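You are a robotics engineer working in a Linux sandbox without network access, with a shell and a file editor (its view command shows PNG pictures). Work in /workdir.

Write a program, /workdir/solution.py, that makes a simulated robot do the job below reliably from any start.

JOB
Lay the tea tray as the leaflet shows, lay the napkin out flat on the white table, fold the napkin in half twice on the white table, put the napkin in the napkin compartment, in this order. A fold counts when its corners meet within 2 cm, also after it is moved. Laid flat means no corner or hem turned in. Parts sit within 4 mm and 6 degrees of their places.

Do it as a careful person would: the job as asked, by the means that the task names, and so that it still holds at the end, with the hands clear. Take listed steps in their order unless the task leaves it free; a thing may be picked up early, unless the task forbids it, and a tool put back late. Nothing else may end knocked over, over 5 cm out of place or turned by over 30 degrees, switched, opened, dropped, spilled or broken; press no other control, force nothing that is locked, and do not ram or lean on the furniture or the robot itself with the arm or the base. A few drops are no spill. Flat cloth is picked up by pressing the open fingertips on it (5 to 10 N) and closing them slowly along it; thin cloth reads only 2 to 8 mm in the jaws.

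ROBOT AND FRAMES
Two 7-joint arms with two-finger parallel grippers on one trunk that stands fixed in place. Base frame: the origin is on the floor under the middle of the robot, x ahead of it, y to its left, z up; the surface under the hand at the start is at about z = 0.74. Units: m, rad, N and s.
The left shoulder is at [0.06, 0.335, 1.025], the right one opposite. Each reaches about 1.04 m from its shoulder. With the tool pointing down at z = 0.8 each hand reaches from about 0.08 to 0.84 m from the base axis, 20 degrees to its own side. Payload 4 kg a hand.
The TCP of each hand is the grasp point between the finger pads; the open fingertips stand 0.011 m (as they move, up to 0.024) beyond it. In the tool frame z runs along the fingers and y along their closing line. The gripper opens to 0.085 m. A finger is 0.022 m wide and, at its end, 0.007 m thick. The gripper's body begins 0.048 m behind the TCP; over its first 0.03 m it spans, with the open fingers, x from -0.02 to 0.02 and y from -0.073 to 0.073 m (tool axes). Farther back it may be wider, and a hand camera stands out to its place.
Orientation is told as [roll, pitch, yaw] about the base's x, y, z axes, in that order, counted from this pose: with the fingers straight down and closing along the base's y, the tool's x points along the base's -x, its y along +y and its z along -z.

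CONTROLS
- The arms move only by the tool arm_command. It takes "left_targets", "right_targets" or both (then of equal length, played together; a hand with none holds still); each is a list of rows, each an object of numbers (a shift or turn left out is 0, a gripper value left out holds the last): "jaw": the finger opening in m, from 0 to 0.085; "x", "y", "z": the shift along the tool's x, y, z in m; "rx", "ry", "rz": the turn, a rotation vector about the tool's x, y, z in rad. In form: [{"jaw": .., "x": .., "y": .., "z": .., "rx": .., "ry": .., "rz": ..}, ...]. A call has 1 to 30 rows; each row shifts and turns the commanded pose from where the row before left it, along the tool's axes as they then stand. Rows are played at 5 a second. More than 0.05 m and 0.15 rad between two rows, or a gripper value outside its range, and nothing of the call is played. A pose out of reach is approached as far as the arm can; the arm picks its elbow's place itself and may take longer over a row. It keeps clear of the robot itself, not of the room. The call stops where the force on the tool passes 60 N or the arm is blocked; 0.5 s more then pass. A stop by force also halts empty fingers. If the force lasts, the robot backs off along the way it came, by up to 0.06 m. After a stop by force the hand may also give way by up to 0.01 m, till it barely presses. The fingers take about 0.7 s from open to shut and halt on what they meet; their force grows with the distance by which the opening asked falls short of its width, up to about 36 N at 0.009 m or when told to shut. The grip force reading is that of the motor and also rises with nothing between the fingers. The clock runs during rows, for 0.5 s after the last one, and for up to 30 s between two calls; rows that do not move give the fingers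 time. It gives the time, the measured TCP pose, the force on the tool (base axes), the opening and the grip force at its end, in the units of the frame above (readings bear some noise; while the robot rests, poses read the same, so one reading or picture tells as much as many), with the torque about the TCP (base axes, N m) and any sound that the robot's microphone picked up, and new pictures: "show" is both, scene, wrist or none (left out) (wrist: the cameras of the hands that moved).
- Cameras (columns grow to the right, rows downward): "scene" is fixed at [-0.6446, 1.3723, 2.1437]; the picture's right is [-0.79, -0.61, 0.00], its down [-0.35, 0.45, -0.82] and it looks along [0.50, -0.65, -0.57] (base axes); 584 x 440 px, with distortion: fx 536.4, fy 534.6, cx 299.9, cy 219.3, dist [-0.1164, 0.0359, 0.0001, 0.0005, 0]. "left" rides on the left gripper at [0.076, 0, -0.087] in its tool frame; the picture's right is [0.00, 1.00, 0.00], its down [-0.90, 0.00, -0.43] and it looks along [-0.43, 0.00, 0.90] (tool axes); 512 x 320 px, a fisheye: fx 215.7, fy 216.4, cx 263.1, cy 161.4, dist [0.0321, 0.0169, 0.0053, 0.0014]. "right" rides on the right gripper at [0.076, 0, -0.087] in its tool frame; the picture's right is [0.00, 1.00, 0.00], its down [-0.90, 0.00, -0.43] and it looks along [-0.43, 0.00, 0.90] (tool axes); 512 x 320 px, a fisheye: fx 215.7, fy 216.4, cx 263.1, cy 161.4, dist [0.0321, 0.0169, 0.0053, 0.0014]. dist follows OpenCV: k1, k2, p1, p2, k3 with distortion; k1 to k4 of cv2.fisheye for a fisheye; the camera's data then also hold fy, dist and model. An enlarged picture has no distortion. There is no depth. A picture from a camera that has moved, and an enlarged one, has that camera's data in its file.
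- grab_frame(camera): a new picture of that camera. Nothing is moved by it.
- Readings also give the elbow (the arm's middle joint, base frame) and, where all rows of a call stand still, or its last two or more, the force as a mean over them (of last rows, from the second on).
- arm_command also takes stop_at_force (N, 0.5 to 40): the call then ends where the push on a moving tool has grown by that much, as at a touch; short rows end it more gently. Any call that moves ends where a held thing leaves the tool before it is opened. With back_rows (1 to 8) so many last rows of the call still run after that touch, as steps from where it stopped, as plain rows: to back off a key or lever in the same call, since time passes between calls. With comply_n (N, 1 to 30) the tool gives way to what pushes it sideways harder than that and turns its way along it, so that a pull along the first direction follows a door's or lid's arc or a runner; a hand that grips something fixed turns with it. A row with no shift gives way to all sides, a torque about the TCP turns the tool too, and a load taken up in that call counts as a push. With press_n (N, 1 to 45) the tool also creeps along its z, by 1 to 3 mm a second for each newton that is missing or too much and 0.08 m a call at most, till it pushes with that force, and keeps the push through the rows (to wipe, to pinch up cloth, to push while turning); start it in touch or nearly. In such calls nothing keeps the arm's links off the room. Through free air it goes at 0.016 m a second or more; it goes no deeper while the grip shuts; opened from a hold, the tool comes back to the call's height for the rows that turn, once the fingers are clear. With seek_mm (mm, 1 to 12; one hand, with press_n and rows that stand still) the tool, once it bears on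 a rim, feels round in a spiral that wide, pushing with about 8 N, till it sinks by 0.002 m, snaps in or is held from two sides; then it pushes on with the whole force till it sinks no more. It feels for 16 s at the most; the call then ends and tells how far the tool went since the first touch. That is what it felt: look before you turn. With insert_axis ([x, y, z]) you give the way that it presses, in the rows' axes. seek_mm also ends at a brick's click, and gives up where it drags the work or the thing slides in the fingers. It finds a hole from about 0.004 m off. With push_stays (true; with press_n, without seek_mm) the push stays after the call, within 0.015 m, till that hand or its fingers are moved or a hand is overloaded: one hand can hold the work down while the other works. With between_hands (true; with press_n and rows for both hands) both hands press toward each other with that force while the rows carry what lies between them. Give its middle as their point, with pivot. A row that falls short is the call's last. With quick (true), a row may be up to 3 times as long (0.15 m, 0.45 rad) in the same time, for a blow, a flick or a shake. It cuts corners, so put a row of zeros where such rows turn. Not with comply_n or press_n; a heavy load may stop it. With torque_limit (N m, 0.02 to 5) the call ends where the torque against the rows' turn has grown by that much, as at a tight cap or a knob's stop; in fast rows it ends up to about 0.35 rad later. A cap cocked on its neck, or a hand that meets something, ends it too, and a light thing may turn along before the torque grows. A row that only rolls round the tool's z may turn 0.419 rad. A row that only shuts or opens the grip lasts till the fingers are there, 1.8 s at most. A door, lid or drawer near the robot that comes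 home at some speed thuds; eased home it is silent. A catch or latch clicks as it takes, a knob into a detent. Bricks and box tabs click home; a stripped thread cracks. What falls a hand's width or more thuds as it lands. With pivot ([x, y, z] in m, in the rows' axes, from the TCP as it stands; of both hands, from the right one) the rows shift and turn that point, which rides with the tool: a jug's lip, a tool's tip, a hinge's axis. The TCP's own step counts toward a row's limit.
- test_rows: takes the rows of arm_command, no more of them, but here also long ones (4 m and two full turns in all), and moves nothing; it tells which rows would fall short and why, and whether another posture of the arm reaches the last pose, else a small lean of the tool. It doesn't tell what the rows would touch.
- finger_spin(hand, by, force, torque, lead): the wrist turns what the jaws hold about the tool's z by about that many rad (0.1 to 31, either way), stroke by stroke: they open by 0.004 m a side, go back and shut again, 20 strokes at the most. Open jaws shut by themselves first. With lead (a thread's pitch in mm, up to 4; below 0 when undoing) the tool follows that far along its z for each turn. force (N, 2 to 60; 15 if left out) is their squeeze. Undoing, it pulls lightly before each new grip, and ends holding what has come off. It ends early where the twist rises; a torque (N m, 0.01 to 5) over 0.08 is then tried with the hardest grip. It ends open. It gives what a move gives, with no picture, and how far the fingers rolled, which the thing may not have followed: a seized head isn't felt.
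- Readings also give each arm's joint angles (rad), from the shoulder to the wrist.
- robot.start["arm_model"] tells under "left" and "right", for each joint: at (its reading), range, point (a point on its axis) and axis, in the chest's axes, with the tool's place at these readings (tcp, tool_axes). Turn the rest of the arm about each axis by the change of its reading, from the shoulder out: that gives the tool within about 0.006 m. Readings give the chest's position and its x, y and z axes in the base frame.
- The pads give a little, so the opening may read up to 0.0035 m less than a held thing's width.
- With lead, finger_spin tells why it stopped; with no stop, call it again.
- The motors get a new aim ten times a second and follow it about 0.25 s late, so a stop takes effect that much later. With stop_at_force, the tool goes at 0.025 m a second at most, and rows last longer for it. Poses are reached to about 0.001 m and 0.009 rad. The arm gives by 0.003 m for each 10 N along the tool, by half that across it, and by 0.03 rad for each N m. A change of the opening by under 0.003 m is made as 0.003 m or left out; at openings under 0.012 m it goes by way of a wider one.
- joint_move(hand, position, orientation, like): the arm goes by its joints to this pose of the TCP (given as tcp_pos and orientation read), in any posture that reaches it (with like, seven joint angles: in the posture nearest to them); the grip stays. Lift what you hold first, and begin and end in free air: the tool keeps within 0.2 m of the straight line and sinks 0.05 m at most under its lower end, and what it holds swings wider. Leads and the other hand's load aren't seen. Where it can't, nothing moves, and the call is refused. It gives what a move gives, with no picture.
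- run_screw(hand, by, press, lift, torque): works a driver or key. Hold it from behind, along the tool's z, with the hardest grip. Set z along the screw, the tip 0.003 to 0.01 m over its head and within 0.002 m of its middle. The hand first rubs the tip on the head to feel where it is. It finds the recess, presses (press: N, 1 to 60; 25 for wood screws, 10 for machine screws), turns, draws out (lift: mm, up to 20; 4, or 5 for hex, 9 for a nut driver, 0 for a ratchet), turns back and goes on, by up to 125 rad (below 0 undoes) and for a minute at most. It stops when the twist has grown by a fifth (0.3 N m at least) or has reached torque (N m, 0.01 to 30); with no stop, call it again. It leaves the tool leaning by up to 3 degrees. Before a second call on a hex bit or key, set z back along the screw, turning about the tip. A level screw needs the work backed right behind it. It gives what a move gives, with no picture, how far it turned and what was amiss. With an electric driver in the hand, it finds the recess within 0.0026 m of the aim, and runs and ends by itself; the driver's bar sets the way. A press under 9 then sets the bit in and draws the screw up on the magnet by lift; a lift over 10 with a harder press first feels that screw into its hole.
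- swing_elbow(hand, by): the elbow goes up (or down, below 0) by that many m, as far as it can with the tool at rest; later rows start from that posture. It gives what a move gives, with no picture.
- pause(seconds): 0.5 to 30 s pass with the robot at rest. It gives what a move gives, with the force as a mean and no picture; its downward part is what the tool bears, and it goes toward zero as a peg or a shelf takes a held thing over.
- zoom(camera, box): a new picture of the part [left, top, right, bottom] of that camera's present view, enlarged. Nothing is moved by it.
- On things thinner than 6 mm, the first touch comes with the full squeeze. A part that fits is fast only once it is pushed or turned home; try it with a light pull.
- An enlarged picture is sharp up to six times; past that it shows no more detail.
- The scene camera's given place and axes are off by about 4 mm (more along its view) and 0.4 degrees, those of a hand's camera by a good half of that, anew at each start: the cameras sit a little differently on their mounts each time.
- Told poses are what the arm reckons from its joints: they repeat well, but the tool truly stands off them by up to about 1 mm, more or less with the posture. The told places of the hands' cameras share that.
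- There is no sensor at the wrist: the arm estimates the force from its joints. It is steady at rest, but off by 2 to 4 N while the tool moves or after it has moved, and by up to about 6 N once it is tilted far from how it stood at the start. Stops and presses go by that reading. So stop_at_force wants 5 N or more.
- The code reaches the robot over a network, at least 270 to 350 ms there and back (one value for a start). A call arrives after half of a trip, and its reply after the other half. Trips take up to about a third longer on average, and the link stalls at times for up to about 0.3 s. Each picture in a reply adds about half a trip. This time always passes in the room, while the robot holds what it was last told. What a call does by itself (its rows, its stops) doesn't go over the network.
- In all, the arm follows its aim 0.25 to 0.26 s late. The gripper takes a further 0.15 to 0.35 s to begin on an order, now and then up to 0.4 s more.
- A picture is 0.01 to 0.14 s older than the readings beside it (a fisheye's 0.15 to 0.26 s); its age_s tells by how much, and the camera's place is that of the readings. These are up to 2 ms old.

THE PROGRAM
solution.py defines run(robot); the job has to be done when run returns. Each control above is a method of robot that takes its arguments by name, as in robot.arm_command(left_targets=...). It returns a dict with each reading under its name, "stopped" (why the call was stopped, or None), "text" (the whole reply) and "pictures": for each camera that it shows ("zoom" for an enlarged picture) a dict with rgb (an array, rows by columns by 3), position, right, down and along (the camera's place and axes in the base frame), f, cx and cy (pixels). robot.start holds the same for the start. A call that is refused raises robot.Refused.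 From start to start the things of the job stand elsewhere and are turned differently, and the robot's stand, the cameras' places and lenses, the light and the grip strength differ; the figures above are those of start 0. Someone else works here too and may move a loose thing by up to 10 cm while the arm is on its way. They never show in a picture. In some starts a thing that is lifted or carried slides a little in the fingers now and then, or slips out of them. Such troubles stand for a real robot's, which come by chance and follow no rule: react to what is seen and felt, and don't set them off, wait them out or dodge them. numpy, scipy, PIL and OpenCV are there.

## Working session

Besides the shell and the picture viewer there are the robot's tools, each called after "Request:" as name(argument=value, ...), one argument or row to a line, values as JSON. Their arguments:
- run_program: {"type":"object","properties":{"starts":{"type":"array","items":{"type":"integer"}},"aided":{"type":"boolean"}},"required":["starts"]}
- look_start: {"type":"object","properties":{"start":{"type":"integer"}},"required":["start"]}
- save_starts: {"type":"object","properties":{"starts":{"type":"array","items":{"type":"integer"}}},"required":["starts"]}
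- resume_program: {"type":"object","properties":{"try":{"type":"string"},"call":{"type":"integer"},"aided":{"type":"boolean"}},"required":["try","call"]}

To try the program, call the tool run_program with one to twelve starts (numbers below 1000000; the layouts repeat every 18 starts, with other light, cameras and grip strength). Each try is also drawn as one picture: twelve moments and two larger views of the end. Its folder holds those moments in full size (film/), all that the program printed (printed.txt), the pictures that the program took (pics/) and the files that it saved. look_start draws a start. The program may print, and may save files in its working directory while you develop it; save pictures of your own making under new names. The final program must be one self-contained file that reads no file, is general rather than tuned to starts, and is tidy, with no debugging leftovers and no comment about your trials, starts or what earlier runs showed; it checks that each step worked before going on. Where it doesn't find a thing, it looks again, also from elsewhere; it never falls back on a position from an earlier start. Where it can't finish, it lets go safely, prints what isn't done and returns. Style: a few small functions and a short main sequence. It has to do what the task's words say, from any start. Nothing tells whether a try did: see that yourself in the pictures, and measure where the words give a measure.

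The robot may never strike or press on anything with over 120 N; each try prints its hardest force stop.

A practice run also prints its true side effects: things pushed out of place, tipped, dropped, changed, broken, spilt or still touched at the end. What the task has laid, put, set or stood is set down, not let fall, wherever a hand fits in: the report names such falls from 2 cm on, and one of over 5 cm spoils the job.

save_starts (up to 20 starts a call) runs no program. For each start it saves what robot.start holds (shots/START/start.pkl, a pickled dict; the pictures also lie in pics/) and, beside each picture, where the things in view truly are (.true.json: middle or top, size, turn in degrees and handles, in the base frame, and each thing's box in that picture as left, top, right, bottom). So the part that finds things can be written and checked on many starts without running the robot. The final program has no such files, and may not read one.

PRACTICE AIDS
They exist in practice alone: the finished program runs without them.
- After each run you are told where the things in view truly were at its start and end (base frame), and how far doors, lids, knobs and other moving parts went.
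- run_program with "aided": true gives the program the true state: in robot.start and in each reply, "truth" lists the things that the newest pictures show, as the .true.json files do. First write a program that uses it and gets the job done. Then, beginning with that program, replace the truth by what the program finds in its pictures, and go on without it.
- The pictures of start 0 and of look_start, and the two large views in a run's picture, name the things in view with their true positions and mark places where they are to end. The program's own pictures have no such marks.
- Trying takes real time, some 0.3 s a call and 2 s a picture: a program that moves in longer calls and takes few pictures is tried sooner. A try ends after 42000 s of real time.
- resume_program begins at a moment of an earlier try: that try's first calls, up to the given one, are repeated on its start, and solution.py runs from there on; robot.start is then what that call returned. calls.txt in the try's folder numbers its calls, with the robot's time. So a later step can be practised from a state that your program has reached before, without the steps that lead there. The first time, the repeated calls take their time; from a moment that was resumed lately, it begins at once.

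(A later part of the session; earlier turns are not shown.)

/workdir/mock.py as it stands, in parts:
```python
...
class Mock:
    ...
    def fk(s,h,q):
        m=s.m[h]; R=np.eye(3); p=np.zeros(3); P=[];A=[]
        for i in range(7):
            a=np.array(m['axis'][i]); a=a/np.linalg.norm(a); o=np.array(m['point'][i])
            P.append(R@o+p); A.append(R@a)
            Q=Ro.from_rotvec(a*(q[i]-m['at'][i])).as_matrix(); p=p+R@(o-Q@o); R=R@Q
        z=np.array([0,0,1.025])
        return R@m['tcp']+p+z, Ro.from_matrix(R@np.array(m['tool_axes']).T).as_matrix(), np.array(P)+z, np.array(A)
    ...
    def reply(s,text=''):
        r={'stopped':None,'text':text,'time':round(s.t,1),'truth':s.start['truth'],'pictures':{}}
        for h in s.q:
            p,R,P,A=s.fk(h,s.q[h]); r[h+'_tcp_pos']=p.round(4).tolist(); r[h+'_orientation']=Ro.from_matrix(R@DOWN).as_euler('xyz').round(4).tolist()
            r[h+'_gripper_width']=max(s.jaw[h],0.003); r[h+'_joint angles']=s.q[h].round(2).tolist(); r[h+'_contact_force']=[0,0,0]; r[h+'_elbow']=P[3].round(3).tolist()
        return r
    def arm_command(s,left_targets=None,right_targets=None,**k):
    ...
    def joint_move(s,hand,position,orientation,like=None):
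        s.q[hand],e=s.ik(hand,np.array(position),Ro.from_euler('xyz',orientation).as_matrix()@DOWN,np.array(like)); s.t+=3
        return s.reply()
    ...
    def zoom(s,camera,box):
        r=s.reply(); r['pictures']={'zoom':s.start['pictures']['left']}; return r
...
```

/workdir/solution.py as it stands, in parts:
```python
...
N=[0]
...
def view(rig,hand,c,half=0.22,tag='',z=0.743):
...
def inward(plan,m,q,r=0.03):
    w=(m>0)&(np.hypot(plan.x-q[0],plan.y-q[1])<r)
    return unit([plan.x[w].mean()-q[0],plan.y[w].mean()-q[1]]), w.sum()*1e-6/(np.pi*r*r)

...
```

View /workdir/tmp/a.png

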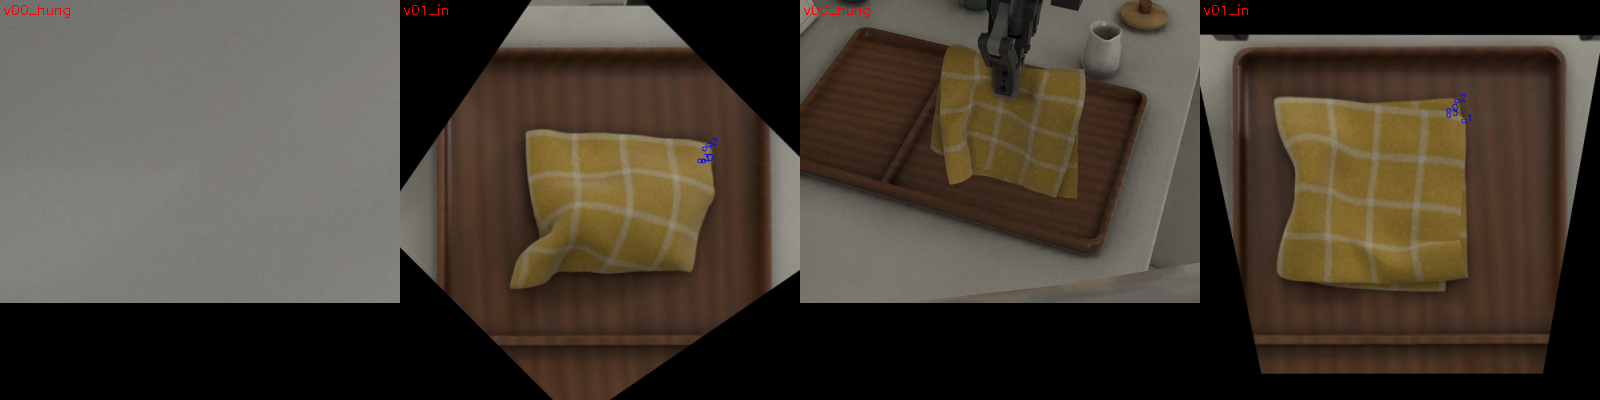

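```bash
cd /workdir
cat > src/core.py <<'EOF'
from collections import namedtuple

import cv2
import numpy as np
from scipy.spatial.transform import Rotation

HANDS = ("left", "right")
SIDE = {"left": 1, "right": -1}
SHOULDER = {h: np.array([0.06, 0.335 * SIDE[h], 1.025]) for h in HANDS}
WRIST = 0.31                  # from the TCP to the wrist centre
NEAR, REACH = 0.27, 0.715     # from the shoulder to the wrist centre
TIPS = 0.024                  # from the TCP to the shut fingertips
DOWN = np.diag([-1.0, 1.0, -1.0])
TABLE_Z = 0.74
X, Y = np.eye(2)

# Balls (x, y, z, radius in tool axes) that stand for the hand, its camera and the wrist.
HAND_BALLS = np.array([
    [0, 0.02, -0.005, 0.02], [0, -0.02, -0.005, 0.02], [0, 0.04, -0.06, 0.027], [0, -0.04, -0.06, 0.027],
    [0, 0, -0.11, 0.045], [0, 0, -0.18, 0.048], [0, 0, -0.25, 0.05], [0, 0, -0.31, 0.065],
    [0.076, 0, -0.095, 0.028], [0.06, 0.025, -0.17, 0.03], [0.06, -0.025, -0.17, 0.03], [-0.05, 0, -0.11, 0.025]])

# tilt is a level vector: the way the fingers lean, as long as the angle.
Pose = namedtuple("Pose", "p yaw tilt jaw", defaults=(np.zeros(2), None))


class Setback(Exception):
    """A step did not work; the caller looks again and starts it anew."""


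# ---------------------------------------------------------------- geometry

def norm(v):
    return np.linalg.norm(v, axis=-1)


def unit(v):
    return np.asarray(v, float) / (norm(v) + 1e-12)


def heading(v):
    return float(np.arctan2(v[1], v[0]))


def toward(angle):
    return np.array([np.cos(angle), np.sin(angle)])


def wrap(a, middle=0.0, period=2 * np.pi):
    return (a - middle + period / 2) % period - period / 2 + middle


def at(xy, z):
    return np.array([xy[0], xy[1], z])


def shifted(pose, xy=(0, 0), dz=0.0):
    return pose._replace(p=pose.p + at(xy, dz))


def raised(pose, dz):
    return shifted(pose, dz=dz)


def axes(pose):
    lean = Rotation.from_rotvec([pose.tilt[1], -pose.tilt[0], 0.0])
    return (lean * Rotation.from_euler("z", pose.yaw)).as_matrix() @ DOWN


def arm_span(hand, pose):
    """From the shoulder to the wrist centre."""
    return pose.p - WRIST * axes(pose)[:, 2] - SHOULDER[hand]


def mid_yaw(hand, pose):
    """The yaw at which the wrist is in the middle of its range."""
    return heading(arm_span(hand, pose)) + np.pi * SIDE[hand]


def in_reach(hand, pose):
    """The pose, leaned as far as the arm needs to get there."""
    out = unit((pose.p - SHOULDER[hand])[:2])
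    while norm(pose.tilt) < 1.3:
        span = norm(arm_span(hand, pose))
        if NEAR <= span <= REACH:
            break
        pose = pose._replace(tilt=pose.tilt + 0.004 * np.sign(span - NEAR) * out)
    return pose


def blend(a, b, s):
    return Pose(*(u + s * (v - u) for u, v in zip(a[:3], b[:3])), b.jaw)


def row_between(a, b):
    R = axes(a)
    step = (*(R.T @ (b.p - a.p)), *Rotation.from_matrix(R.T @ axes(b)).as_rotvec())
    row = dict(zip(("x", "y", "z", "rx", "ry", "rz"), map(float, step)))
    return row if b.jaw is None else {**row, "jaw": float(b.jaw)}


def hand_balls(pose):
    return pose.p + HAND_BALLS[:, :3] @ axes(pose).T


def hand_gap(a, b):
    return (norm(hand_balls(a)[:, None] - hand_balls(b)) - HAND_BALLS[:, 3] - HAND_BALLS[:, 3, None]).min()


# ---------------------------------------------------------------- pictures

def project(pic, points):
    """The pixels at which a hand camera's picture shows these points."""
    rays = (points - pic["position"]) @ np.array([pic["right"], pic["down"], pic["along"]]).T
    if pic.get("model") == "fisheye":
        r = norm(rays[..., :2]) + 1e-12
        t = np.arctan2(r, rays[..., 2])
        scale = t * (1 + sum(k * t ** (2 * i + 2) for i, k in enumerate(pic["dist"]))) / r
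    else:
        scale = 1 / np.maximum(rays[..., 2], 1e-6)
    return rays[..., :2] * scale[..., None] * [pic["f"], pic.get("fy", pic["f"])] + [pic["cx"], pic["cy"]]


class Plan:
    """A picture redrawn as a map of a level plane: rows run along x, columns along y."""

    def __init__(self, pic, centre, half, z, res=0.001):
        steps = np.arange(-round(half / res), round(half / res) + 1) * res
        self.res = res
        self.xy = np.stack(np.meshgrid(centre[0] + steps, centre[1] + steps, indexing="ij"), -1)
        pixels = project(pic, np.dstack([self.xy, np.full(self.xy.shape[:2], z)]))
        self.rgb = cv2.remap(pic["rgb"], pixels.astype(np.float32), None, cv2.INTER_LINEAR).astype(np.float32)

    def colours(self):
        """The map's colours as parts of the white table's."""
        rgb = cv2.GaussianBlur(self.rgb, (0, 0), 0.7)
        grey = rgb[(rgb.min(2) > 0.72 * rgb.max(2)) & (rgb.sum(2) > 150)]
        return rgb / (np.median(grey, 0) if len(grey) else 255.0)


# ---------------------------------------------------------------- the robot

class Rig:
    """Moves the hands through poses and takes their pictures."""

    def __init__(self, robot):
        self.robot = robot
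        self.last = robot.start

    def pose(self, hand):
        R = Rotation.from_euler("xyz", self.last[hand + "_orientation"]).as_matrix() @ DOWN
        tilt = unit(R[:2, 2]) * np.arctan2(norm(R[:2, 2]), -R[2, 2])
        pose = Pose(np.array(self.last[hand + "_tcp_pos"], float), 0.0, tilt)
        by_wrist = mid_yaw(hand, pose) - SIDE[hand] * self.last[hand + "_joint angles"][6]
        return pose._replace(yaw=wrap(-heading((axes(pose).T @ R)[:, 0]), by_wrist))

    def width(self, hand):
        return self.last[hand + "_gripper_width"]

    def settle(self):
        """Bring both arms into one posture: elbows up, wrists in the middle of their range."""
        for hand in ("right", "left"):
            s = SIDE[hand]
            self.last = self.robot.joint_move(hand=hand, position=[0.41, 0.30 * s, 1.10], orientation=[0.0, 0.0, s * np.pi / 2],
                                              like=[0.1, 0.1, 0.0, 1.5, 0.0, 1.5, 1.5])

    def rows(self, ways, step):
        """Rows that take the hands through their ways of poses, in step with each other."""
        now = {h: self.pose(h) for h in ways}
        rows = {h: [] for h in ways}
        for goals in zip(*ways.values()):
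            goals = {h: in_reach(h, g) for h, g in zip(ways, goals)}
            count = int(max(norm(g.p - now[h].p) / step for h, g in goals.items())) + 1
            while True:
                stops = {h: [now[h]] + [in_reach(h, blend(now[h], g, (k + 1) / count)) for k in range(count)] for h, g in goals.items()}
                new = {h: [row_between(a, b) for a, b in zip(s, s[1:])] for h, s in stops.items()}
                turn = max(max(norm([r["rx"], r["ry"], r["rz"]]) for n in new.values() for r in n),
                           max(abs(g.yaw - now[h].yaw) / count for h, g in goals.items()))
                if turn < 0.145 or count > 90:
                    break
                count = max(count + 1, int(count * turn / 0.145))
            for h in ways:
                rows[h] += new[h]
            now = goals
        return rows

    def play(self, rows, **options):
        """Play rows; tells why they were stopped, if they were."""
        for i in range(0, max(map(len, rows.values())), 30):
            self.last = self.robot.arm_command(**{h + "_targets": r[i:i + 30] for h, r in rows.items()}, **options)
            if self.last["stopped"]:
                break
        return self.last["stopped"]

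    def attempt(self, ways, step=0.047, **options):
        return self.play(self.rows(ways, step), **options)

    def move(self, ways, step=0.047):
        """Go all the way, or raise a Setback."""
        stopped = self.attempt(ways, step)
        if stopped:
            raise Setback(stopped)
        for hand, way in ways.items():
            if norm(self.pose(hand).p - way[-1].p) > 0.02:
                raise Setback(f"the {hand} hand did not get to its place")

    def go(self, hand, *way, step=0.047):
        self.move({hand: way}, step)

    def look(self, hand, centre, half):
        """An enlarged picture of what lies within half of a point."""
        pose = self.pose(hand)
        R = axes(pose)
        lens = dict(position=pose.p + R @ [0.076, 0, -0.087], right=R[:, 1], down=R @ [-0.902, 0, -0.431], along=R @ [-0.431, 0, 0.902],
                    **{k: self.robot.start["pictures"][hand][k] for k in ("f", "fy", "cx", "cy", "dist", "model")})
        pixels = project(lens, centre + half * np.array([at(toward(a), 0) for a in np.arange(16) * np.pi / 8]))
        box = np.clip([*pixels.min(0), *pixels.max(0)], 0, [512, 320, 512, 320])
        self.reply = self.robot.zoom(camera=hand, box=[int(b) for b in box])
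        return self.reply["pictures"]["zoom"]


def viewpoint(xy, height, yaw):
    """The pose that holds the camera over a point, with the open fingers out of the way."""
    pose = Pose(np.zeros(3), yaw, -0.17 * toward(yaw), 0.085)
    return pose._replace(p=at(xy, TABLE_Z + height) - axes(pose) @ [0.076, 0, -0.087])
EOF
cat > src/cloth.py <<'EOF'


# ---------------------------------------------------------------- seeing the napkin

NAPKIN = 0.272                # the length of a hem
ONE_LAYER, TWO_LAYERS = 0.0011, 0.0022   # the least that the jaws read on such a pleat

Tip = namedtuple("Tip", "xy inward angle")
Spot = namedtuple("Spot", "xy closing turn", defaults=(0.0,))


class Cloth:
    """The napkin's outline in a map of the table."""

    def __init__(self, plan):
        r, g, b = plan.colours().transpose(2, 0, 1)
        mask = ((b < 0.325 * (r + g)) & (r < 1.5 * g) & (r > 0.3) & (r > g)).astype(np.uint8)
        mask = cv2.morphologyEx(mask, cv2.MORPH_OPEN, np.ones((3, 3), np.uint8))
        mask = cv2.morphologyEx(mask, cv2.MORPH_CLOSE, cv2.getStructuringElement(cv2.MORPH_ELLIPSE, (13, 13)))
        contour = max(cv2.findContours(mask, cv2.RETR_EXTERNAL, cv2.CHAIN_APPROX_NONE)[0], key=cv2.contourArea, default=None)
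        if contour is None or cv2.contourArea(contour) * plan.res ** 2 < 0.002:
            raise Setback("the napkin is not in view")
        self.inside = plan.xy[cv2.drawContours(0 * mask, [contour], -1, 1, -1) > 0]
        self.outline = plan.xy[contour[:, 0, 1], contour[:, 0, 0]]
        self.centre = self.inside.mean(0)
        self.cell = plan.res ** 2
        self.area = len(self.inside) * self.cell

    def tip_at(self, xy, radius=0.03):
        near = self.inside[norm(self.inside - xy) < radius]
        return Tip(xy, unit(near.mean(0) - xy), 2 * len(near) * self.cell / radius ** 2)

    def tips(self):
        """The outline's outer bends, the sharpest first."""
        hull = cv2.convexHull(self.outline.astype(np.float32))[:, 0].astype(float)
        tips = []
        for tip in sorted(map(self.tip_at, hull), key=lambda t: t.angle):
            if all(norm(tip.xy - t.xy) > 0.04 for t in tips):
                tips.append(tip)
        return tips

    def tip_far_from(self, xy):
        return self.tip_at(self.outline[np.argmax(norm(self.outline - xy))])

    def corners(self):
        """Where the lines along the four sides meet, in order round the napkin."""
        corners = cv2.boxPoints(cv2.minAreaRect(self.outline.astype(np.float32))).astype(float)
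        for _ in range(2):
            lines = []
            for a, b in zip(corners, np.roll(corners, -1, 0)):
                way = unit(b - a)
                across = np.array([-way[1], way[0]])
                s, t = (self.outline - a) @ way, (self.outline - a) @ across
                on_side = (abs(t) < 0.03) & (s > 0.02) & (s < norm(b - a) - 0.02)
                slope, shift = np.polyfit(s[on_side], t[on_side], 1) if on_side.sum() > 20 else (0, 0)
                lines.append((across - slope * way, (across - slope * way) @ a + shift))
            corners = np.array([np.linalg.solve([m[0], n[0]], [m[1], n[1]]) for m, n in zip(lines[-1:] + lines, lines)])
        return corners

    def misfit(self, width, length):
        """How far the outline is from a rectangle of this size: at its corners, along its sides and in its size."""
        corners = self.corners()
        sides = norm(corners - np.roll(corners, 1, 0))
        quad = corners.astype(np.float32)
        return (max(norm(self.outline - c).min() for c in corners),
                max(abs(cv2.pointPolygonTest(quad, tuple(p), True)) for p in self.outline[::5]),
                abs(np.sort(sides) - [width, width, length, length]).max())

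    def is_flat(self):
        return all(np.less(self.misfit(NAPKIN, NAPKIN), [0.008, 0.009, 0.012]))

    def hems(self):
        """Pairs of corners that show a whole hem between them."""
        tips = [t for t in self.tips() if 1.1 < t.angle < 2.0]
        return [(a, b) for a in tips for b in tips
                if a.xy[1] > b.xy[1] and abs(norm(a.xy - b.xy) - NAPKIN) < 0.025 and abs(a.inward @ b.inward) < 0.5
                and min(a.inward @ unit(b.xy - a.xy), b.inward @ unit(a.xy - b.xy)) > 0.45]

    def middle_line(self, way):
        """The middles of the two opposite sides that lie most nearly along way from each other, the leading one first."""
        corners = self.corners()
        middles = (corners + np.roll(corners, 1, 0)) / 2
        k = np.argmax([unit(m - corners.mean(0)) @ way for m in middles])
        return middles[k], middles[k - 2]


# ---------------------------------------------------------------- handling the napkin

def fingertips_on(xy, z, yaw, pitch):
    pose = Pose(np.zeros(3), yaw, pitch * toward(yaw))
    return pose._replace(p=at(xy, z + 0.011 * abs(np.sin(pitch))) - TIPS * axes(pose)[:, 2])


def tip_spot(tip, inward=None, deeper=0.0):
    """Where to pinch a tip so that both fingers press on it; it is to be turned until it points inward."""
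    inset = np.clip(0.026 / np.tan(min(tip.angle, 2.5) / 2), 0.026, 0.04) + deeper
    turn = 0.0 if inward is None else wrap(heading(inward) - heading(tip.inward))
    return Spot(tip.xy + inset * tip.inward, heading(tip.inward) + np.pi / 2, turn)


class Napkin:
    """Spreads, folds and stows the napkin, on the free table between the tray and the table's left end."""

    def __init__(self, rig, tray):
        self.rig, self.tray = rig, tray
        self.front, self.back = tray[0] - 0.17, tray[0] + 0.14
        self.right = tray[1] + 0.18
        self.middle = np.array([tray[0], self.right + NAPKIN / 2])
        self.lane = np.clip(0.46, self.front + 0.09, self.back - 0.12)

    def parked(self, hand):
        return Pose(np.array([0.42, 0.58 if hand == "left" else self.tray[1] - 0.08, 1.0]), SIDE[hand] * np.pi, jaw=0.085)

    def see(self, xy, half, hand="left", z=TABLE_Z + 0.002, yaw=None):
        """Look down at the napkin, and again if it is not all in view."""
        for _ in range(3):
            pose = viewpoint(xy, 0.06 + 1.8 * half, SIDE[hand] * np.pi if yaw is None else yaw)
            self.rig.go(hand, pose)
            cloth = Cloth(Plan(self.rig.look(hand, at(xy, z), half), xy, half, z))
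            break
        return cloth

    def find(self):
        """Find the whole napkin, with both hands empty."""
        self.rig.move({"left": [viewpoint(self.middle + 0.06 * Y, 0.46, np.pi)], "right": [self.parked("right")]})
        return Cloth(Plan(self.rig.look("left", at(self.middle + 0.06 * Y, TABLE_Z), 0.33), self.middle + 0.06 * Y, 0.36, TABLE_Z + 0.002))

    def room(self, pose):
        """How far a hand keeps from the leaflet behind and from the things on the tray."""
        balls, radii = hand_balls(pose), HAND_BALLS[:, 3]
        leaflet = 0.82 * (self.back + 0.04 - balls[:, 0]) + 0.57 * (balls[:, 2] - TABLE_Z)
        low, high = at(self.tray + [0.07, -0.1], 0), at(self.tray + [0.135, 0.1], TABLE_Z + 0.105)
        return (np.minimum(leaflet, norm(balls - np.clip(balls, low, high))) - radii).min()

    def grips(self, hand, spot, z):
        """The poses in which a hand can pinch a spot, each with a cost."""
        grips = []
        for yaw in wrap(spot.closing + np.pi / 2, 0, np.pi) + np.pi * np.arange(-3, 4):
            for pitch in np.radians(np.arange(-40, 41, 4)):
                pose = fingertips_on(spot.xy, z, yaw, pitch)
                twist = abs(yaw - mid_yaw(hand, pose)), abs(yaw + spot.turn - mid_yaw(hand, pose))
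                if twist[0] < 2.8 and NEAR < norm(arm_span(hand, pose)) < REACH and self.room(pose) > 0.005:
                    grips.append((abs(pitch) + 0.03 * twist[0] + 3 * max(0, twist[1] - 2.5), pose))
        if not grips:
            raise Setback(f"the napkin is out of the {hand} hand's reach")
        return grips

    def choose_grips(self, spots, z, holder):
        options = {h: self.grips(h, s, z) for h, s in spots.items()}
        if holder:
            options[holder] = [(0, self.rig.pose(holder))]
        if len(options) == 1:
            return {h: min(grips, key=lambda g: g[0])[1] for h, grips in options.items()}
        pairs = [(a[0] + b[0] + 40 * max(0, 0.02 - hand_gap(a[1], b[1])), a[1], b[1]) for a in options["left"] for b in options["right"]]
        best = dict(zip(HANDS, min(pairs, key=lambda p: p[0])[1:]))
        return {h: best[h] for h in spots}

    def pinch(self, spots, jaw=0.036, press=7, holder=None, z=TABLE_Z + 0.001):
        """Press the open fingertips on the spots and shut them slowly; tells the poses in which the hands are to carry."""
        rig = self.rig
        grips = self.choose_grips(spots, z, holder)
        places = {**{h: rig.pose(h) for h in HANDS if h == holder}, **grips}
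        span = places["left"].p - places["right"].p if len(places) == 2 else np.zeros(3)
        rows, ways = {}, {}
        for hand, grip in grips.items():
            R = axes(grip)
            touch = grip._replace(p=grip.p + R[:, 2] * 1.3 * jaw ** 2, jaw=jaw)
            aside = SIDE[hand] * unit(span)[:2]
            ways[hand] = [shifted(touch, 0.05 * aside, 0.13), raised(touch, 0.05), raised(touch, 0.012), raised(touch, 0.001)]
            give = -SIDE[hand] * (R[:, 1] @ unit(span)) * jaw / 16
            rows[hand] = ([{"z": 1e-4}] * 6 + [{"jaw": float(j), "y": float(give), "z": 1e-4} for j in np.linspace(jaw, 0, 9)[1:]]
                          + [{"z": 1e-4}] * 2)
        rig.move(ways)
        rig.play(rows, press_n=press)
        rig.attempt({h: [raised(rig.pose(h), 0.03)] for h in grips})
        self.check_hold(grips)
        return {h: Pose(rig.pose(h).p, grips[h].yaw + spots[h].turn) for h in grips}

    def check_hold(self, hands, least=ONE_LAYER):
        for hand in hands:
            if self.rig.width(hand) < least:
                raise Setback(f"the {hand} hand has no hold of the napkin")

    def span(self):
        return norm(self.rig.pose("left").p - self.rig.pose("right").p)

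    def stretch(self, span):
        """Part the hands up to this span, or till the cloth is taut."""
        left, right = (self.rig.pose(h) for h in HANDS)
        away = unit(left.p - right.p)[:2]
        if span > self.span() + 0.005:
            if self.rig.attempt({"left": [shifted(left, away * (span - self.span()))]}, step=0.01, stop_at_force=5):
                self.check_hold(HANDS)
                self.rig.go("left", shifted(self.rig.pose("left"), -0.012 * away))

    def drape(self, ends, way, length, span=None, z=TABLE_Z):
        """Hang the cloth from the hands and draw it onto the table, so that it trails behind their end poses."""
        rig = self.rig

        def poses(hand, *stops):
            return [ends[hand]._replace(p=at(ends[hand].p[:2] - back * way, z + TIPS + up)) for back, up in stops]

        rig.move({h: [raised(rig.pose(h), 0.4 * length), *poses(h, (1.1 * length + 0.02, length + 0.015))] for h in ends})
        self.check_hold(ends)
        if span:
            before = self.span()
            self.stretch(span)
            ends = {**ends, "left": shifted(ends["left"], (self.span() - before) * Y)}
        rig.move({h: poses(h, (1.1 * length, length - 0.005), (0.03, 0.035), (0, 0.012)) for h in ends}, step=0.035)

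    def let_go(self, hands, way=(0, 0), jaw=0.04):
        poses = {h: self.rig.pose(h)._replace(jaw=jaw) for h in hands}
        self.rig.move({h: [p, shifted(p, 0.004 * np.array(way)), shifted(p, 0.02 * np.array(way), 0.08)] for h, p in poses.items()})

    def side_by_side(self, carry, x, y_right):
        """End poses for both hands in a line along y, as far apart as they are now."""
        ys = {"right": y_right, "left": y_right + self.span() - 0.002}
        return {h: pose._replace(p=np.array([x, ys[h], 0])) for h, pose in carry.items()}

    def drag_by_tip(self, tip, way):
        """Draw the napkin out behind the left hand; tells where the hand then holds it."""
        carry = self.pinch({"left": tip_spot(tip, -way)})
        end = np.array([self.lane, self.right + (0.41 if way[1] > 0 else 0.06)])
        self.drape({"left": carry["left"]._replace(p=at(end, 0))}, way, 0.35)
        return end

    def spread_by_hem(self, carry, way):
        x = self.back - 0.025 if way[0] > 0 else self.front + 0.05
        self.drape(self.side_by_side(carry, x, self.right + 0.028), way, NAPKIN - 0.025, span=NAPKIN - 0.06)
        self.let_go(HANDS, way)

    def untangle(self, cloth):
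        """The tip that trails behind a hand is a corner, and behind a corner trails the opposite one. Laid down by
        these two the napkin is a triangle, whose apex shares a hem with either."""
        rig = self.rig
        tip = min(cloth.tips(), key=lambda t: t.angle + 20 * max(0, self.right - t.xy[1], self.front - t.xy[0], t.xy[0] - self.back))
        end = self.drag_by_tip(tip, -Y)
        self.let_go(["left"], -Y)
        end = self.drag_by_tip(self.see(end + 0.27 * Y, 0.17).tip_far_from(end), Y)
        held = Pose(rig.pose("left").p, rig.pose("left").yaw)
        tip = self.see(end - 0.31 * Y, 0.13, "right").tip_far_from(end)
        carry = {"left": held, **self.pinch({"right": tip_spot(tip, Y)}, holder="left")}
        ends = self.side_by_side(carry, max(self.front + 0.02, 0.35), self.right + 0.02)
        self.drape(ends, -X, 0.175, span=0.325)
        self.let_go(["left"], -X)
        base = (ends["left"].p + ends["right"].p)[:2] / 2
        apex = self.see(base + 0.13 * X, 0.14).tip_far_from(base - X)
        held = Pose(rig.pose("right").p, carry["right"].yaw + np.pi / 4)
        self.spread_by_hem({"right": held, **self.pinch({"left": tip_spot(apex, -X - Y)}, holder="right")}, X)

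    def lay_again(self, hem):
        way = -np.sign((hem[0].inward + hem[1].inward) @ [hem[0].xy[1] - hem[1].xy[1], hem[1].xy[0] - hem[0].xy[0]]) * X
        self.spread_by_hem(self.pinch({h: tip_spot(t, -way - SIDE[h] * Y) for h, t in zip(HANDS, hem)}), way)

    def recover(self):
        """Lay down whatever the hands still hold, well inside the table, and clear them."""
        rig = self.rig
        holding = [h for h in HANDS if ONE_LAYER <= rig.width(h) < 0.015]
        for hand in HANDS:
            if hand not in holding:
                rig.attempt({hand: [raised(rig.pose(hand), 0.002)._replace(jaw=0.04)]})
                rig.attempt({hand: [raised(rig.pose(hand), max(0, 0.9 - rig.pose(hand).p[2])), self.parked(hand)]})
        if holding:
            poses = {h: rig.pose(h) for h in holding}
            centre = np.mean([p.p for p in poses.values()], 0)
            if centre[2] > TABLE_Z + 0.08:
                shift = self.middle - centre[:2]
                rig.attempt({h: [shifted(p, shift), shifted(p, shift, TABLE_Z + 0.05 - p.p[2])] for h, p in poses.items()})
            rig.attempt({h: [rig.pose(h)._replace(jaw=0.04), raised(rig.pose(h), 0.1)] for h in holding})

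    def spread(self):
        relaid = 0
        for _ in range(8):
            try:
                cloth = self.find()
                if cloth.is_flat():
                    return cloth
                hems = sorted(cloth.hems(), key=lambda h: abs(unit(h[0].xy - h[1].xy)[0]) + abs(h[0].angle - 1.57) + abs(h[1].angle - 1.57))
                relaid = relaid + 1 if hems and relaid < 3 else 0
                if relaid:
                    self.lay_again(hems[0])
                else:
                    self.untangle(cloth)
            except Setback as setback:
                print("Spreading the napkin:", setback)
                self.recover()
        raise Setback("the napkin would not lie flat")
EOF
cat > src/hooks.py <<'EOF'


# ---- development hooks
import time, os, builtins
T0=time.time(); N=[0]; RIG=[None]
def log(*a):
    with open('log.txt','a') as f: builtins.print(*a,file=f)
def print(*a): log('PRINT',*a)
def tr(rig,name):
    t=[t for t in (getattr(rig,'reply',{}).get('truth') or rig.robot.start.get('truth') or []) if t['name']==name]
    return t[0] if t else None
def variant(n):
    for k in range(1000):
        try: os.mkdir(f'/workdir/tmp/var/{k}'); return k%n
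        except FileExistsError: pass
def rep(rig,tag,hands=HANDS):
    r=rig.last
    log(tag,'t',r.get('time'),'real %.0f'%(time.time()-T0),*[f"| {h[0]} jaw {1000*r[h+'_gripper_width']:.1f} p {np.round(r[h+'_tcp_pos'],3).tolist()} yaw {np.degrees(rig.pose(h).yaw):.0f} tilt {np.degrees(norm(rig.pose(h).tilt)):.0f} F {np.round(r[h+'_contact_force']).astype(int).tolist()}" for h in hands])
def hook(cls,name,before=None,after=None):
    f=getattr(cls,name)
    def g(self,*a,**k):
        if before: before(self,*a,**k)
        r=f(self,*a,**k)
        if after: after(self,r,*a,**k)
        return r
    setattr(cls,name,g)
hook(Rig,'__init__',after=lambda s,r,*a: RIG.__setitem__(0,s))
def _played(s,r,*a,**k):
    if r: log('  STOPPED',r[:110])
    for l in s.last['text'].split('\n'):
        if 'out of reach' in l: log('  REACH',l[:200])
hook(Rig,'play',after=_played)
def _cloth(s,r,plan):
    im=np.ascontiguousarray(np.clip(plan.colours()[...,::-1]*170,0,255).astype(np.uint8))
    ij=lambda q:tuple(int(round(v)) for v in ((np.array(q[:2])-plan.xy[0,0])/plan.res)[::-1])
    for q in s.outline[::4]: cv2.circle(im,ij(q),0,(0,0,255))
    n=tr(RIG[0],'napkin')
    if n:
        for k,q in enumerate(n['own_corners']): cv2.circle(im,ij(q),4,(255,0,0),1); cv2.putText(im,str(k),tuple(np.add(ij(q),(5,0)).tolist()),0,0.5,(255,0,0))
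    lo=np.maximum(np.array(ij(s.outline.min(0)))-30,0); hi=np.array(ij(s.outline.max(0)))+30
    cv2.imwrite(f'v{N[0]:02d}.png',im[lo[1]:hi[1],lo[0]:hi[0]])
    log('VIEW',N[0],'area %.2f'%(s.area/NAPKIN**2),'sides',np.round(1000*norm(s.corners()-np.roll(s.corners(),1,0))).astype(int).tolist(),'misfit',np.round(1000*np.array(s.misfit(NAPKIN,NAPKIN))).astype(int).tolist()[:2],(n['own_corners'],n['lies_open']) if n else '')
    N[0]+=1
if 'Cloth' in globals():
    hook(Cloth,'__init__',after=_cloth)
    hook(Napkin,'check_hold',before=lambda s,hands,*a: rep(s.rig,'  hold',list(hands)))
    hook(Napkin,'drape',after=lambda s,r,ends,*a,**k: rep(s.rig,'  laid',list(ends)))
    hook(Napkin,'stretch',after=lambda s,r,span: log('  stretch to %.3f got %.3f'%(span,s.span())))
    for _n in ('untangle','lay_again'): hook(Napkin,_n,before=lambda s,*a,_n=_n: log('DO',_n))
EOF
cat > src/m1.py <<'EOF'
def run(robot):
    rig = Rig(robot)
    tray=np.array(tr(rig,'white table')['top'][:2])-[0.14,0.2]
    rig.settle()
    nap=Napkin(rig,tray)
    cloth=nap.find()
    for k in range(2):
        try:
            hems = sorted(cloth.hems(), key=lambda h: abs(unit(h[0].xy - h[1].xy)[0]) + abs(h[0].angle - 1.57) + abs(h[1].angle - 1.57))
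            if hems: nap.lay_again(hems[0])
            else: nap.untangle(cloth)
        except Setback as e:
            log('SETBACK',e); nap.recover()
        cloth=nap.find()
        if cloth.is_flat(): log('FLAT'); break
        if not cloth.hems(): break
    rep(rig,'end')
EOF
cat > mk.sh <<'EOF'
#!/bin/bash
cd /workdir; rm -rf tmp/var; mkdir -p tmp/var; chmod 777 tmp/var
cat $(for f in core "$@"; do echo src/$f.py; done) > solution.py; python3 -m py_compile solution.py; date
EOF
./mk.sh cloth hooks m1; cat mock.py; python3 -c "
import pickle;s=pickle.load(open('shots/0/start.pkl','rb'));print({k:(v if k!='rgb' else v.shape) for k,v in s['pictures']['left'].items()})"
```

```text
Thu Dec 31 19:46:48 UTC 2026
"""Kinematic stand-in: checks row limits, reach and joint ranges; replays one picture."""
import pickle,json,numpy as np,sys,glob,cv2
from scipy.spatial.transform import Rotation as Ro
DOWN=np.diag([-1.,1,-1])
class Mock:
    class Refused(Exception): pass
    def __init__(s,start):
        d=pickle.load(open(f'/workdir/shots/{start}/start.pkl','rb')); s.start=d; s.m=d['arm_model']
        T={}
        for c in ('scene','left','right'):
            for t in json.load(open(f'/workdir/shots/{start}/pics/000_{c}.true.json'))['things']: T[t['name']]=t
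        d['truth']=list(T.values()); s.q={h:np.array(s.m[h]['at']) for h in ('left','right')}; s.jaw={'left':.085,'right':.085}; s.t=0
    def fk(s,h,q):
        m=s.m[h]; R=np.eye(3); p=np.zeros(3); P=[];A=[]
        for i in range(7):
            a=np.array(m['axis'][i]); a=a/np.linalg.norm(a); o=np.array(m['point'][i])
            P.append(R@o+p); A.append(R@a)
            Q=Ro.from_rotvec(a*(q[i]-m['at'][i])).as_matrix(); p=p+R@(o-Q@o); R=R@Q
        z=np.array([0,0,1.025])
        return R@m['tcp']+p+z, Ro.from_matrix(R@np.array(m['tool_axes']).T).as_matrix(), np.array(P)+z, np.array(A)
    def ik(s,h,p,R,q):
        lo,hi=np.array(s.m[h]['range']).T
        for _ in range(40):
            c,S,P,A=s.fk(h,q); e=np.r_[p-c,0.3*Ro.from_matrix(R@S.T).as_rotvec()]
            if np.linalg.norm(e)<2e-4: break
            J=np.vstack([np.cross(A,c-P).T,0.3*A.T]); dq=J.T@np.linalg.solve(J@J.T+1e-4*np.eye(6),e)
            free=~(((q+dq)>hi)|((q+dq)<lo))
            if not free.all(): J=J*free; dq=J.T@np.linalg.solve(J@J.T+1e-4*np.eye(6),e)
            q=np.clip(q+dq*min(1,0.3/abs(dq).max()),lo,hi)
        return q,np.linalg.norm(e)
    def reply(s,text=''):
        r={'stopped':None,'text':text,'time':round(s.t,1),'truth':s.start['truth'],'pictures':{}}
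        for h in s.q:
            p,R,P,A=s.fk(h,s.q[h]); r[h+'_tcp_pos']=p.round(4).tolist(); r[h+'_orientation']=Ro.from_matrix(R@DOWN).as_euler('xyz').round(4).tolist()
            r[h+'_gripper_width']=max(s.jaw[h],0.003); r[h+'_joint angles']=s.q[h].round(2).tolist(); r[h+'_contact_force']=[0,0,0]; r[h+'_elbow']=P[3].round(3).tolist()
        return r
    def arm_command(s,left_targets=None,right_targets=None,**k):
        for h,rows in (('left',left_targets),('right',right_targets)):
            if not rows: continue
            assert len(rows)<=30; p,R=s.fk(h,s.q[h])[:2]
            for i,r in enumerate(rows):
                d=np.array([r.get(a,0) for a in 'xyz']); w=np.array([r.get('r'+a,0) for a in 'xyz']); f=3 if k.get('quick') else 1
                assert np.linalg.norm(d)<=.05*f and np.linalg.norm(w)<=.15*f,(d,w)
                p=p+R@d; R=R@Ro.from_rotvec(w).as_matrix(); s.jaw[h]=r.get('jaw',s.jaw[h])
                s.q[h],e=s.ik(h,p,R,s.q[h])
                lo,hi=np.array(s.m[h]['range']).T
                if e>2e-3 or ((s.q[h]>hi-.01)|(s.q[h]<lo+.01)).any(): print('MOCK limit t=%.0f'%s.t,h,'row',i,p.round(3),round(e,3),s.q[h].round(2))
        s.t+=len(left_targets or right_targets)*.2+.9
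        return s.reply()
    def joint_move(s,hand,position,orientation,like=None):
        s.q[hand],e=s.ik(hand,np.array(position),Ro.from_euler('xyz',orientation).as_matrix()@DOWN,np.array(like)); s.t+=3
        return s.reply()
    def swing_elbow(s,hand,by): return s.reply()
    def pause(s,seconds): return s.reply()
    def zoom(s,camera,box):
        r=s.reply(); r['pictures']={'zoom':s.start['pictures']['left']}; return r
if __name__=='__main__':
    import os,runpy
    os.makedirs('/workdir/tmp/mock',exist_ok=True); os.chdir('/workdir/tmp/mock')
    for st in sys.argv[1:]:
        if os.path.exists('log.txt'): os.remove('log.txt')
        print('== start',st); runpy.run_path('/workdir/solution.py')['run'](Mock(int(st)))
        if os.path.exists('log.txt'): print(open('log.txt').read())
{'position': array([0.4542, 0.1215, 1.1149]), 'right': array([-0.e+00,  1.e+00, -2.e-04]), 'down': array([9.026e-01, 1.000e-04, 4.305e-01]), 'along': array([ 4.305e-01, -2.000e-04, -9.026e-01]), 'f': 215.7, 'cx': 263.1, 'cy': 161.4, 'fy': 216.4, 'dist': array([0.0321, 0.0169, 0.0053, 0.0014]), 'model': 'fisheye', 'age_s': 0.221, 'rgb': (320, 512, 3)}
```

```bash
cd /workdir; python3 - <<'EOF'
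s=open('mock.py').read()
s=s.replace("""        r=s.reply(); r['pictures']={'zoom':s.start['pictures']['left']}; return r
""","""        r=s.reply(); p,R=s.fk(camera,s.q[camera])[:2]; o=p+R@[0.076,0,-0.087]
        im=np.full((512,512,3),170,np.uint8); k=int(0.07/(o[2]-0.74)*300)
        cv2.fillPoly(im,[np.array([[256-k,256],[256,256-k],[256+k,256],[256,256+k]])],(150,110,30))
        r['pictures']={'zoom':dict(rgb=im,position=o,right=np.array([0,-1.,0]),down=np.array([-1.,0,0]),along=np.array([0,0,-1.]),f=300,cx=256,cy=256)}; return r
""")
s=s.replace("        s.t+=len(left","        if k.get('press_n'): pass\n        s.t+=len(left")
open('mock.py','w').write(s)
EOF
python3 mock.py 14 9 2>&1 | cut -c1-220
```

```text
== start 14
VIEW 0 area 0.13 sides [98, 98, 98, 98] misfit [1, 1] ([[0.535, 0.169, 0.741], [0.501, 0.224, 0.741], [0.412, 0.097, 0.741], [0.596, 0.047, 0.741]], 0.26)
DO untangle
  hold t 17.0 real 0 | l jaw 3.0 p [0.413, 0.196, 0.793] yaw 182 tilt 0 F [0, 0, 0]
  hold t 20.7 real 0 | l jaw 3.0 p [0.46, 0.465, 1.129] yaw 270 tilt 0 F [0, 0, 0]
  laid t 25.0 real 0 | l jaw 3.0 p [0.46, 0.06, 0.776] yaw 270 tilt 0 F [0, 0, 0]
VIEW 1 area 0.13 sides [98, 98, 98, 98] misfit [1, 1] ([[0.535, 0.169, 0.741], [0.501, 0.224, 0.741], [0.412, 0.097, 0.741], [0.596, 0.047, 0.741]], 0.26)
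  hold t 38.9 real 0 | l jaw 3.0 p [0.46, 0.372, 0.793] yaw 268 tilt 0 F [0, 0, 0]
  hold t 42.2 real 0 | l jaw 3.0 p [0.46, 0.005, 1.129] yaw 270 tilt 0 F [0, 0, 0]
  laid t 46.5 real 0 | l jaw 3.0 p [0.46, 0.41, 0.776] yaw 270 tilt 0 F [0, 0, 0]
VIEW 2 area 0.13 sides [98, 98, 98, 98] misfit [1, 1] ([[0.535, 0.169, 0.741], [0.501, 0.224, 0.741], [0.412, 0.097, 0.741], [0.596, 0.047, 0.741]], 0.26)
  hold t 58.3 real 1 | r jaw 3.0 p [0.459, 0.058, 0.793] yaw -92 tilt 0 F [0, 0, 0]
  hold t 60.4 real 1 | l jaw 3.0 p [0.562, 0.37, 0.954] yaw 270 tilt 0 F [0, 0, 0] | r jaw 3.0 p [0.562, 0.02, 0.954] yaw -90 tilt 0 F [0, 0, 0]
  stretch to 0.325 got 0.350
  laid t 63.3 real 1 | l jaw 3.0 p [0.35, 0.37, 0.776] yaw 270 tilt 0 F [0, 0, 0] | r jaw 3.0 p [0.35, 0.02, 0.776] yaw -90 tilt 0 F [0, 0, 0]
VIEW 3 area 0.13 sides [98, 98, 98, 98] misfit [1, 1] ([[0.535, 0.169, 0.741], [0.501, 0.224, 0.741], [0.412, 0.097, 0.741], [0.596, 0.047, 0.741]], 0.26)
  hold t 76.0 real 1 | l jaw 3.0 p [0.521, 0.182, 0.793] yaw 178 tilt 0 F [0, 0, 0]
  hold t 78.9 real 1 | r jaw 3.0 p [0.278, 0.028, 1.026] yaw -45 tilt 0 F [0, 0, 0] | l jaw 3.0 p [0.278, 0.262, 1.026] yaw 225 tilt 0 F [0, 0, 0]
  stretch to 0.212 got 0.234
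  laid t 82.4 real 1 | r jaw 3.0 p [0.57, 0.028, 0.776] yaw -45 tilt 0 F [0, 0, 0] | l jaw 3.0 p [0.57, 0.262, 0.776] yaw 225 tilt 0 F [0, 0, 0]
VIEW 4 area 0.13 sides [98, 98, 98, 98] misfit [1, 1] ([[0.535, 0.169, 0.741], [0.501, 0.224, 0.741], [0.412, 0.097, 0.741], [0.596, 0.047, 0.741]], 0.26)
end t 88.4 real 1 | l jaw 85.0 p [0.395, 0.196, 1.101] yaw 180 tilt 10 F [0, 0, 0] | r jaw 85.0 p [0.42, -0.26, 1.0] yaw -180 tilt 0 F [0, 0, 0]

== start 9
VIEW 0 area 0.13 sides [98, 98, 98, 98] misfit [1, 1] ([[0.586, 0.166, 0.741], [0.542, 0.241, 0.741], [0.456, 0.149, 0.741], [0.618, 0.098, 0.741]], 0.25)
DO untangle
  hold t 18.2 real 0 | l jaw 3.0 p [0.605, 0.288, 0.793] yaw 268 tilt 0 F [0, 0, 0]
  hold t 24.1 real 0 | l jaw 3.0 p [0.525, 0.515, 1.129] yaw 90 tilt 0 F [0, 0, 0]
  laid t 28.4 real 0 | l jaw 3.0 p [0.525, 0.11, 0.776] yaw 90 tilt 0 F [0, 0, 0]
VIEW 1 area 0.13 sides [98, 98, 98, 98] misfit [1, 1] ([[0.586, 0.166, 0.741], [0.542, 0.241, 0.741], [0.456, 0.149, 0.741], [0.618, 0.098, 0.741]], 0.25)
  hold t 42.3 real 0 | l jaw 3.0 p [0.525, 0.422, 0.793] yaw 268 tilt 0 F [0, 0, 0]
  hold t 45.6 real 0 | l jaw 3.0 p [0.525, 0.055, 1.129] yaw 270 tilt 0 F [0, 0, 0]
  laid t 49.9 real 0 | l jaw 3.0 p [0.525, 0.46, 0.776] yaw 270 tilt 0 F [0, 0, 0]
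VIEW 2 area 0.13 sides [98, 98, 98, 98] misfit [1, 1] ([[0.586, 0.166, 0.741], [0.542, 0.241, 0.741], [0.456, 0.149, 0.741], [0.618, 0.098, 0.741]], 0.25)
  hold t 61.7 real 1 | r jaw 3.0 p [0.524, 0.108, 0.793] yaw -92 tilt 0 F [0, 0, 0]
  hold t 63.8 real 1 | l jaw 3.0 p [0.667, 0.42, 0.954] yaw 270 tilt 0 F [0, 0, 0] | r jaw 3.0 p [0.668, 0.07, 0.954] yaw -90 tilt 10 F [0, 0, 0]
  stretch to 0.325 got 0.351
  laid t 66.7 real 1 | l jaw 3.0 p [0.455, 0.42, 0.776] yaw 270 tilt 0 F [0, 0, 0] | r jaw 3.0 p [0.455, 0.07, 0.776] yaw -90 tilt 0 F [0, 0, 0]
VIEW 3 area 0.13 sides [98, 98, 98, 98] misfit [1, 1] ([[0.586, 0.166, 0.741], [0.542, 0.241, 0.741], [0.456, 0.149, 0.741], [0.618, 0.098, 0.741]], 0.25)
  hold t 79.4 real 1 | l jaw 3.0 p [0.626, 0.232, 0.793] yaw 178 tilt 0 F [0, 0, 0]
  hold t 82.1 real 1 | r jaw 3.0 p [0.428, 0.078, 1.026] yaw -45 tilt 0 F [0, 0, 0] | l jaw 3.0 p [0.428, 0.312, 1.026] yaw 225 tilt 0 F [0, 0, 0]
  stretch to 0.212 got 0.234
  laid t 85.6 real 1 | r jaw 3.0 p [0.72, 0.078, 0.776] yaw -45 tilt 12 F [0, 0, 0] | l jaw 3.0 p [0.72, 0.312, 0.776] yaw 225 tilt 0 F [0, 0, 0]
VIEW 4 area 0.13 sides [98, 98, 98, 98] misfit [1, 1] ([[0.586, 0.166, 0.741], [0.542, 0.241, 0.741], [0.456, 0.149, 0.741], [0.618, 0.098, 0.741]], 0.25)
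end t 91.6 real 1 | l jaw 85.0 p [0.545, 0.246, 1.101] yaw 180 tilt 10 F [0, 0, 0] | r jaw 85.0 p [0.42, -0.21, 1.0] yaw -180 tilt 0 F [0, 0, 0]
```

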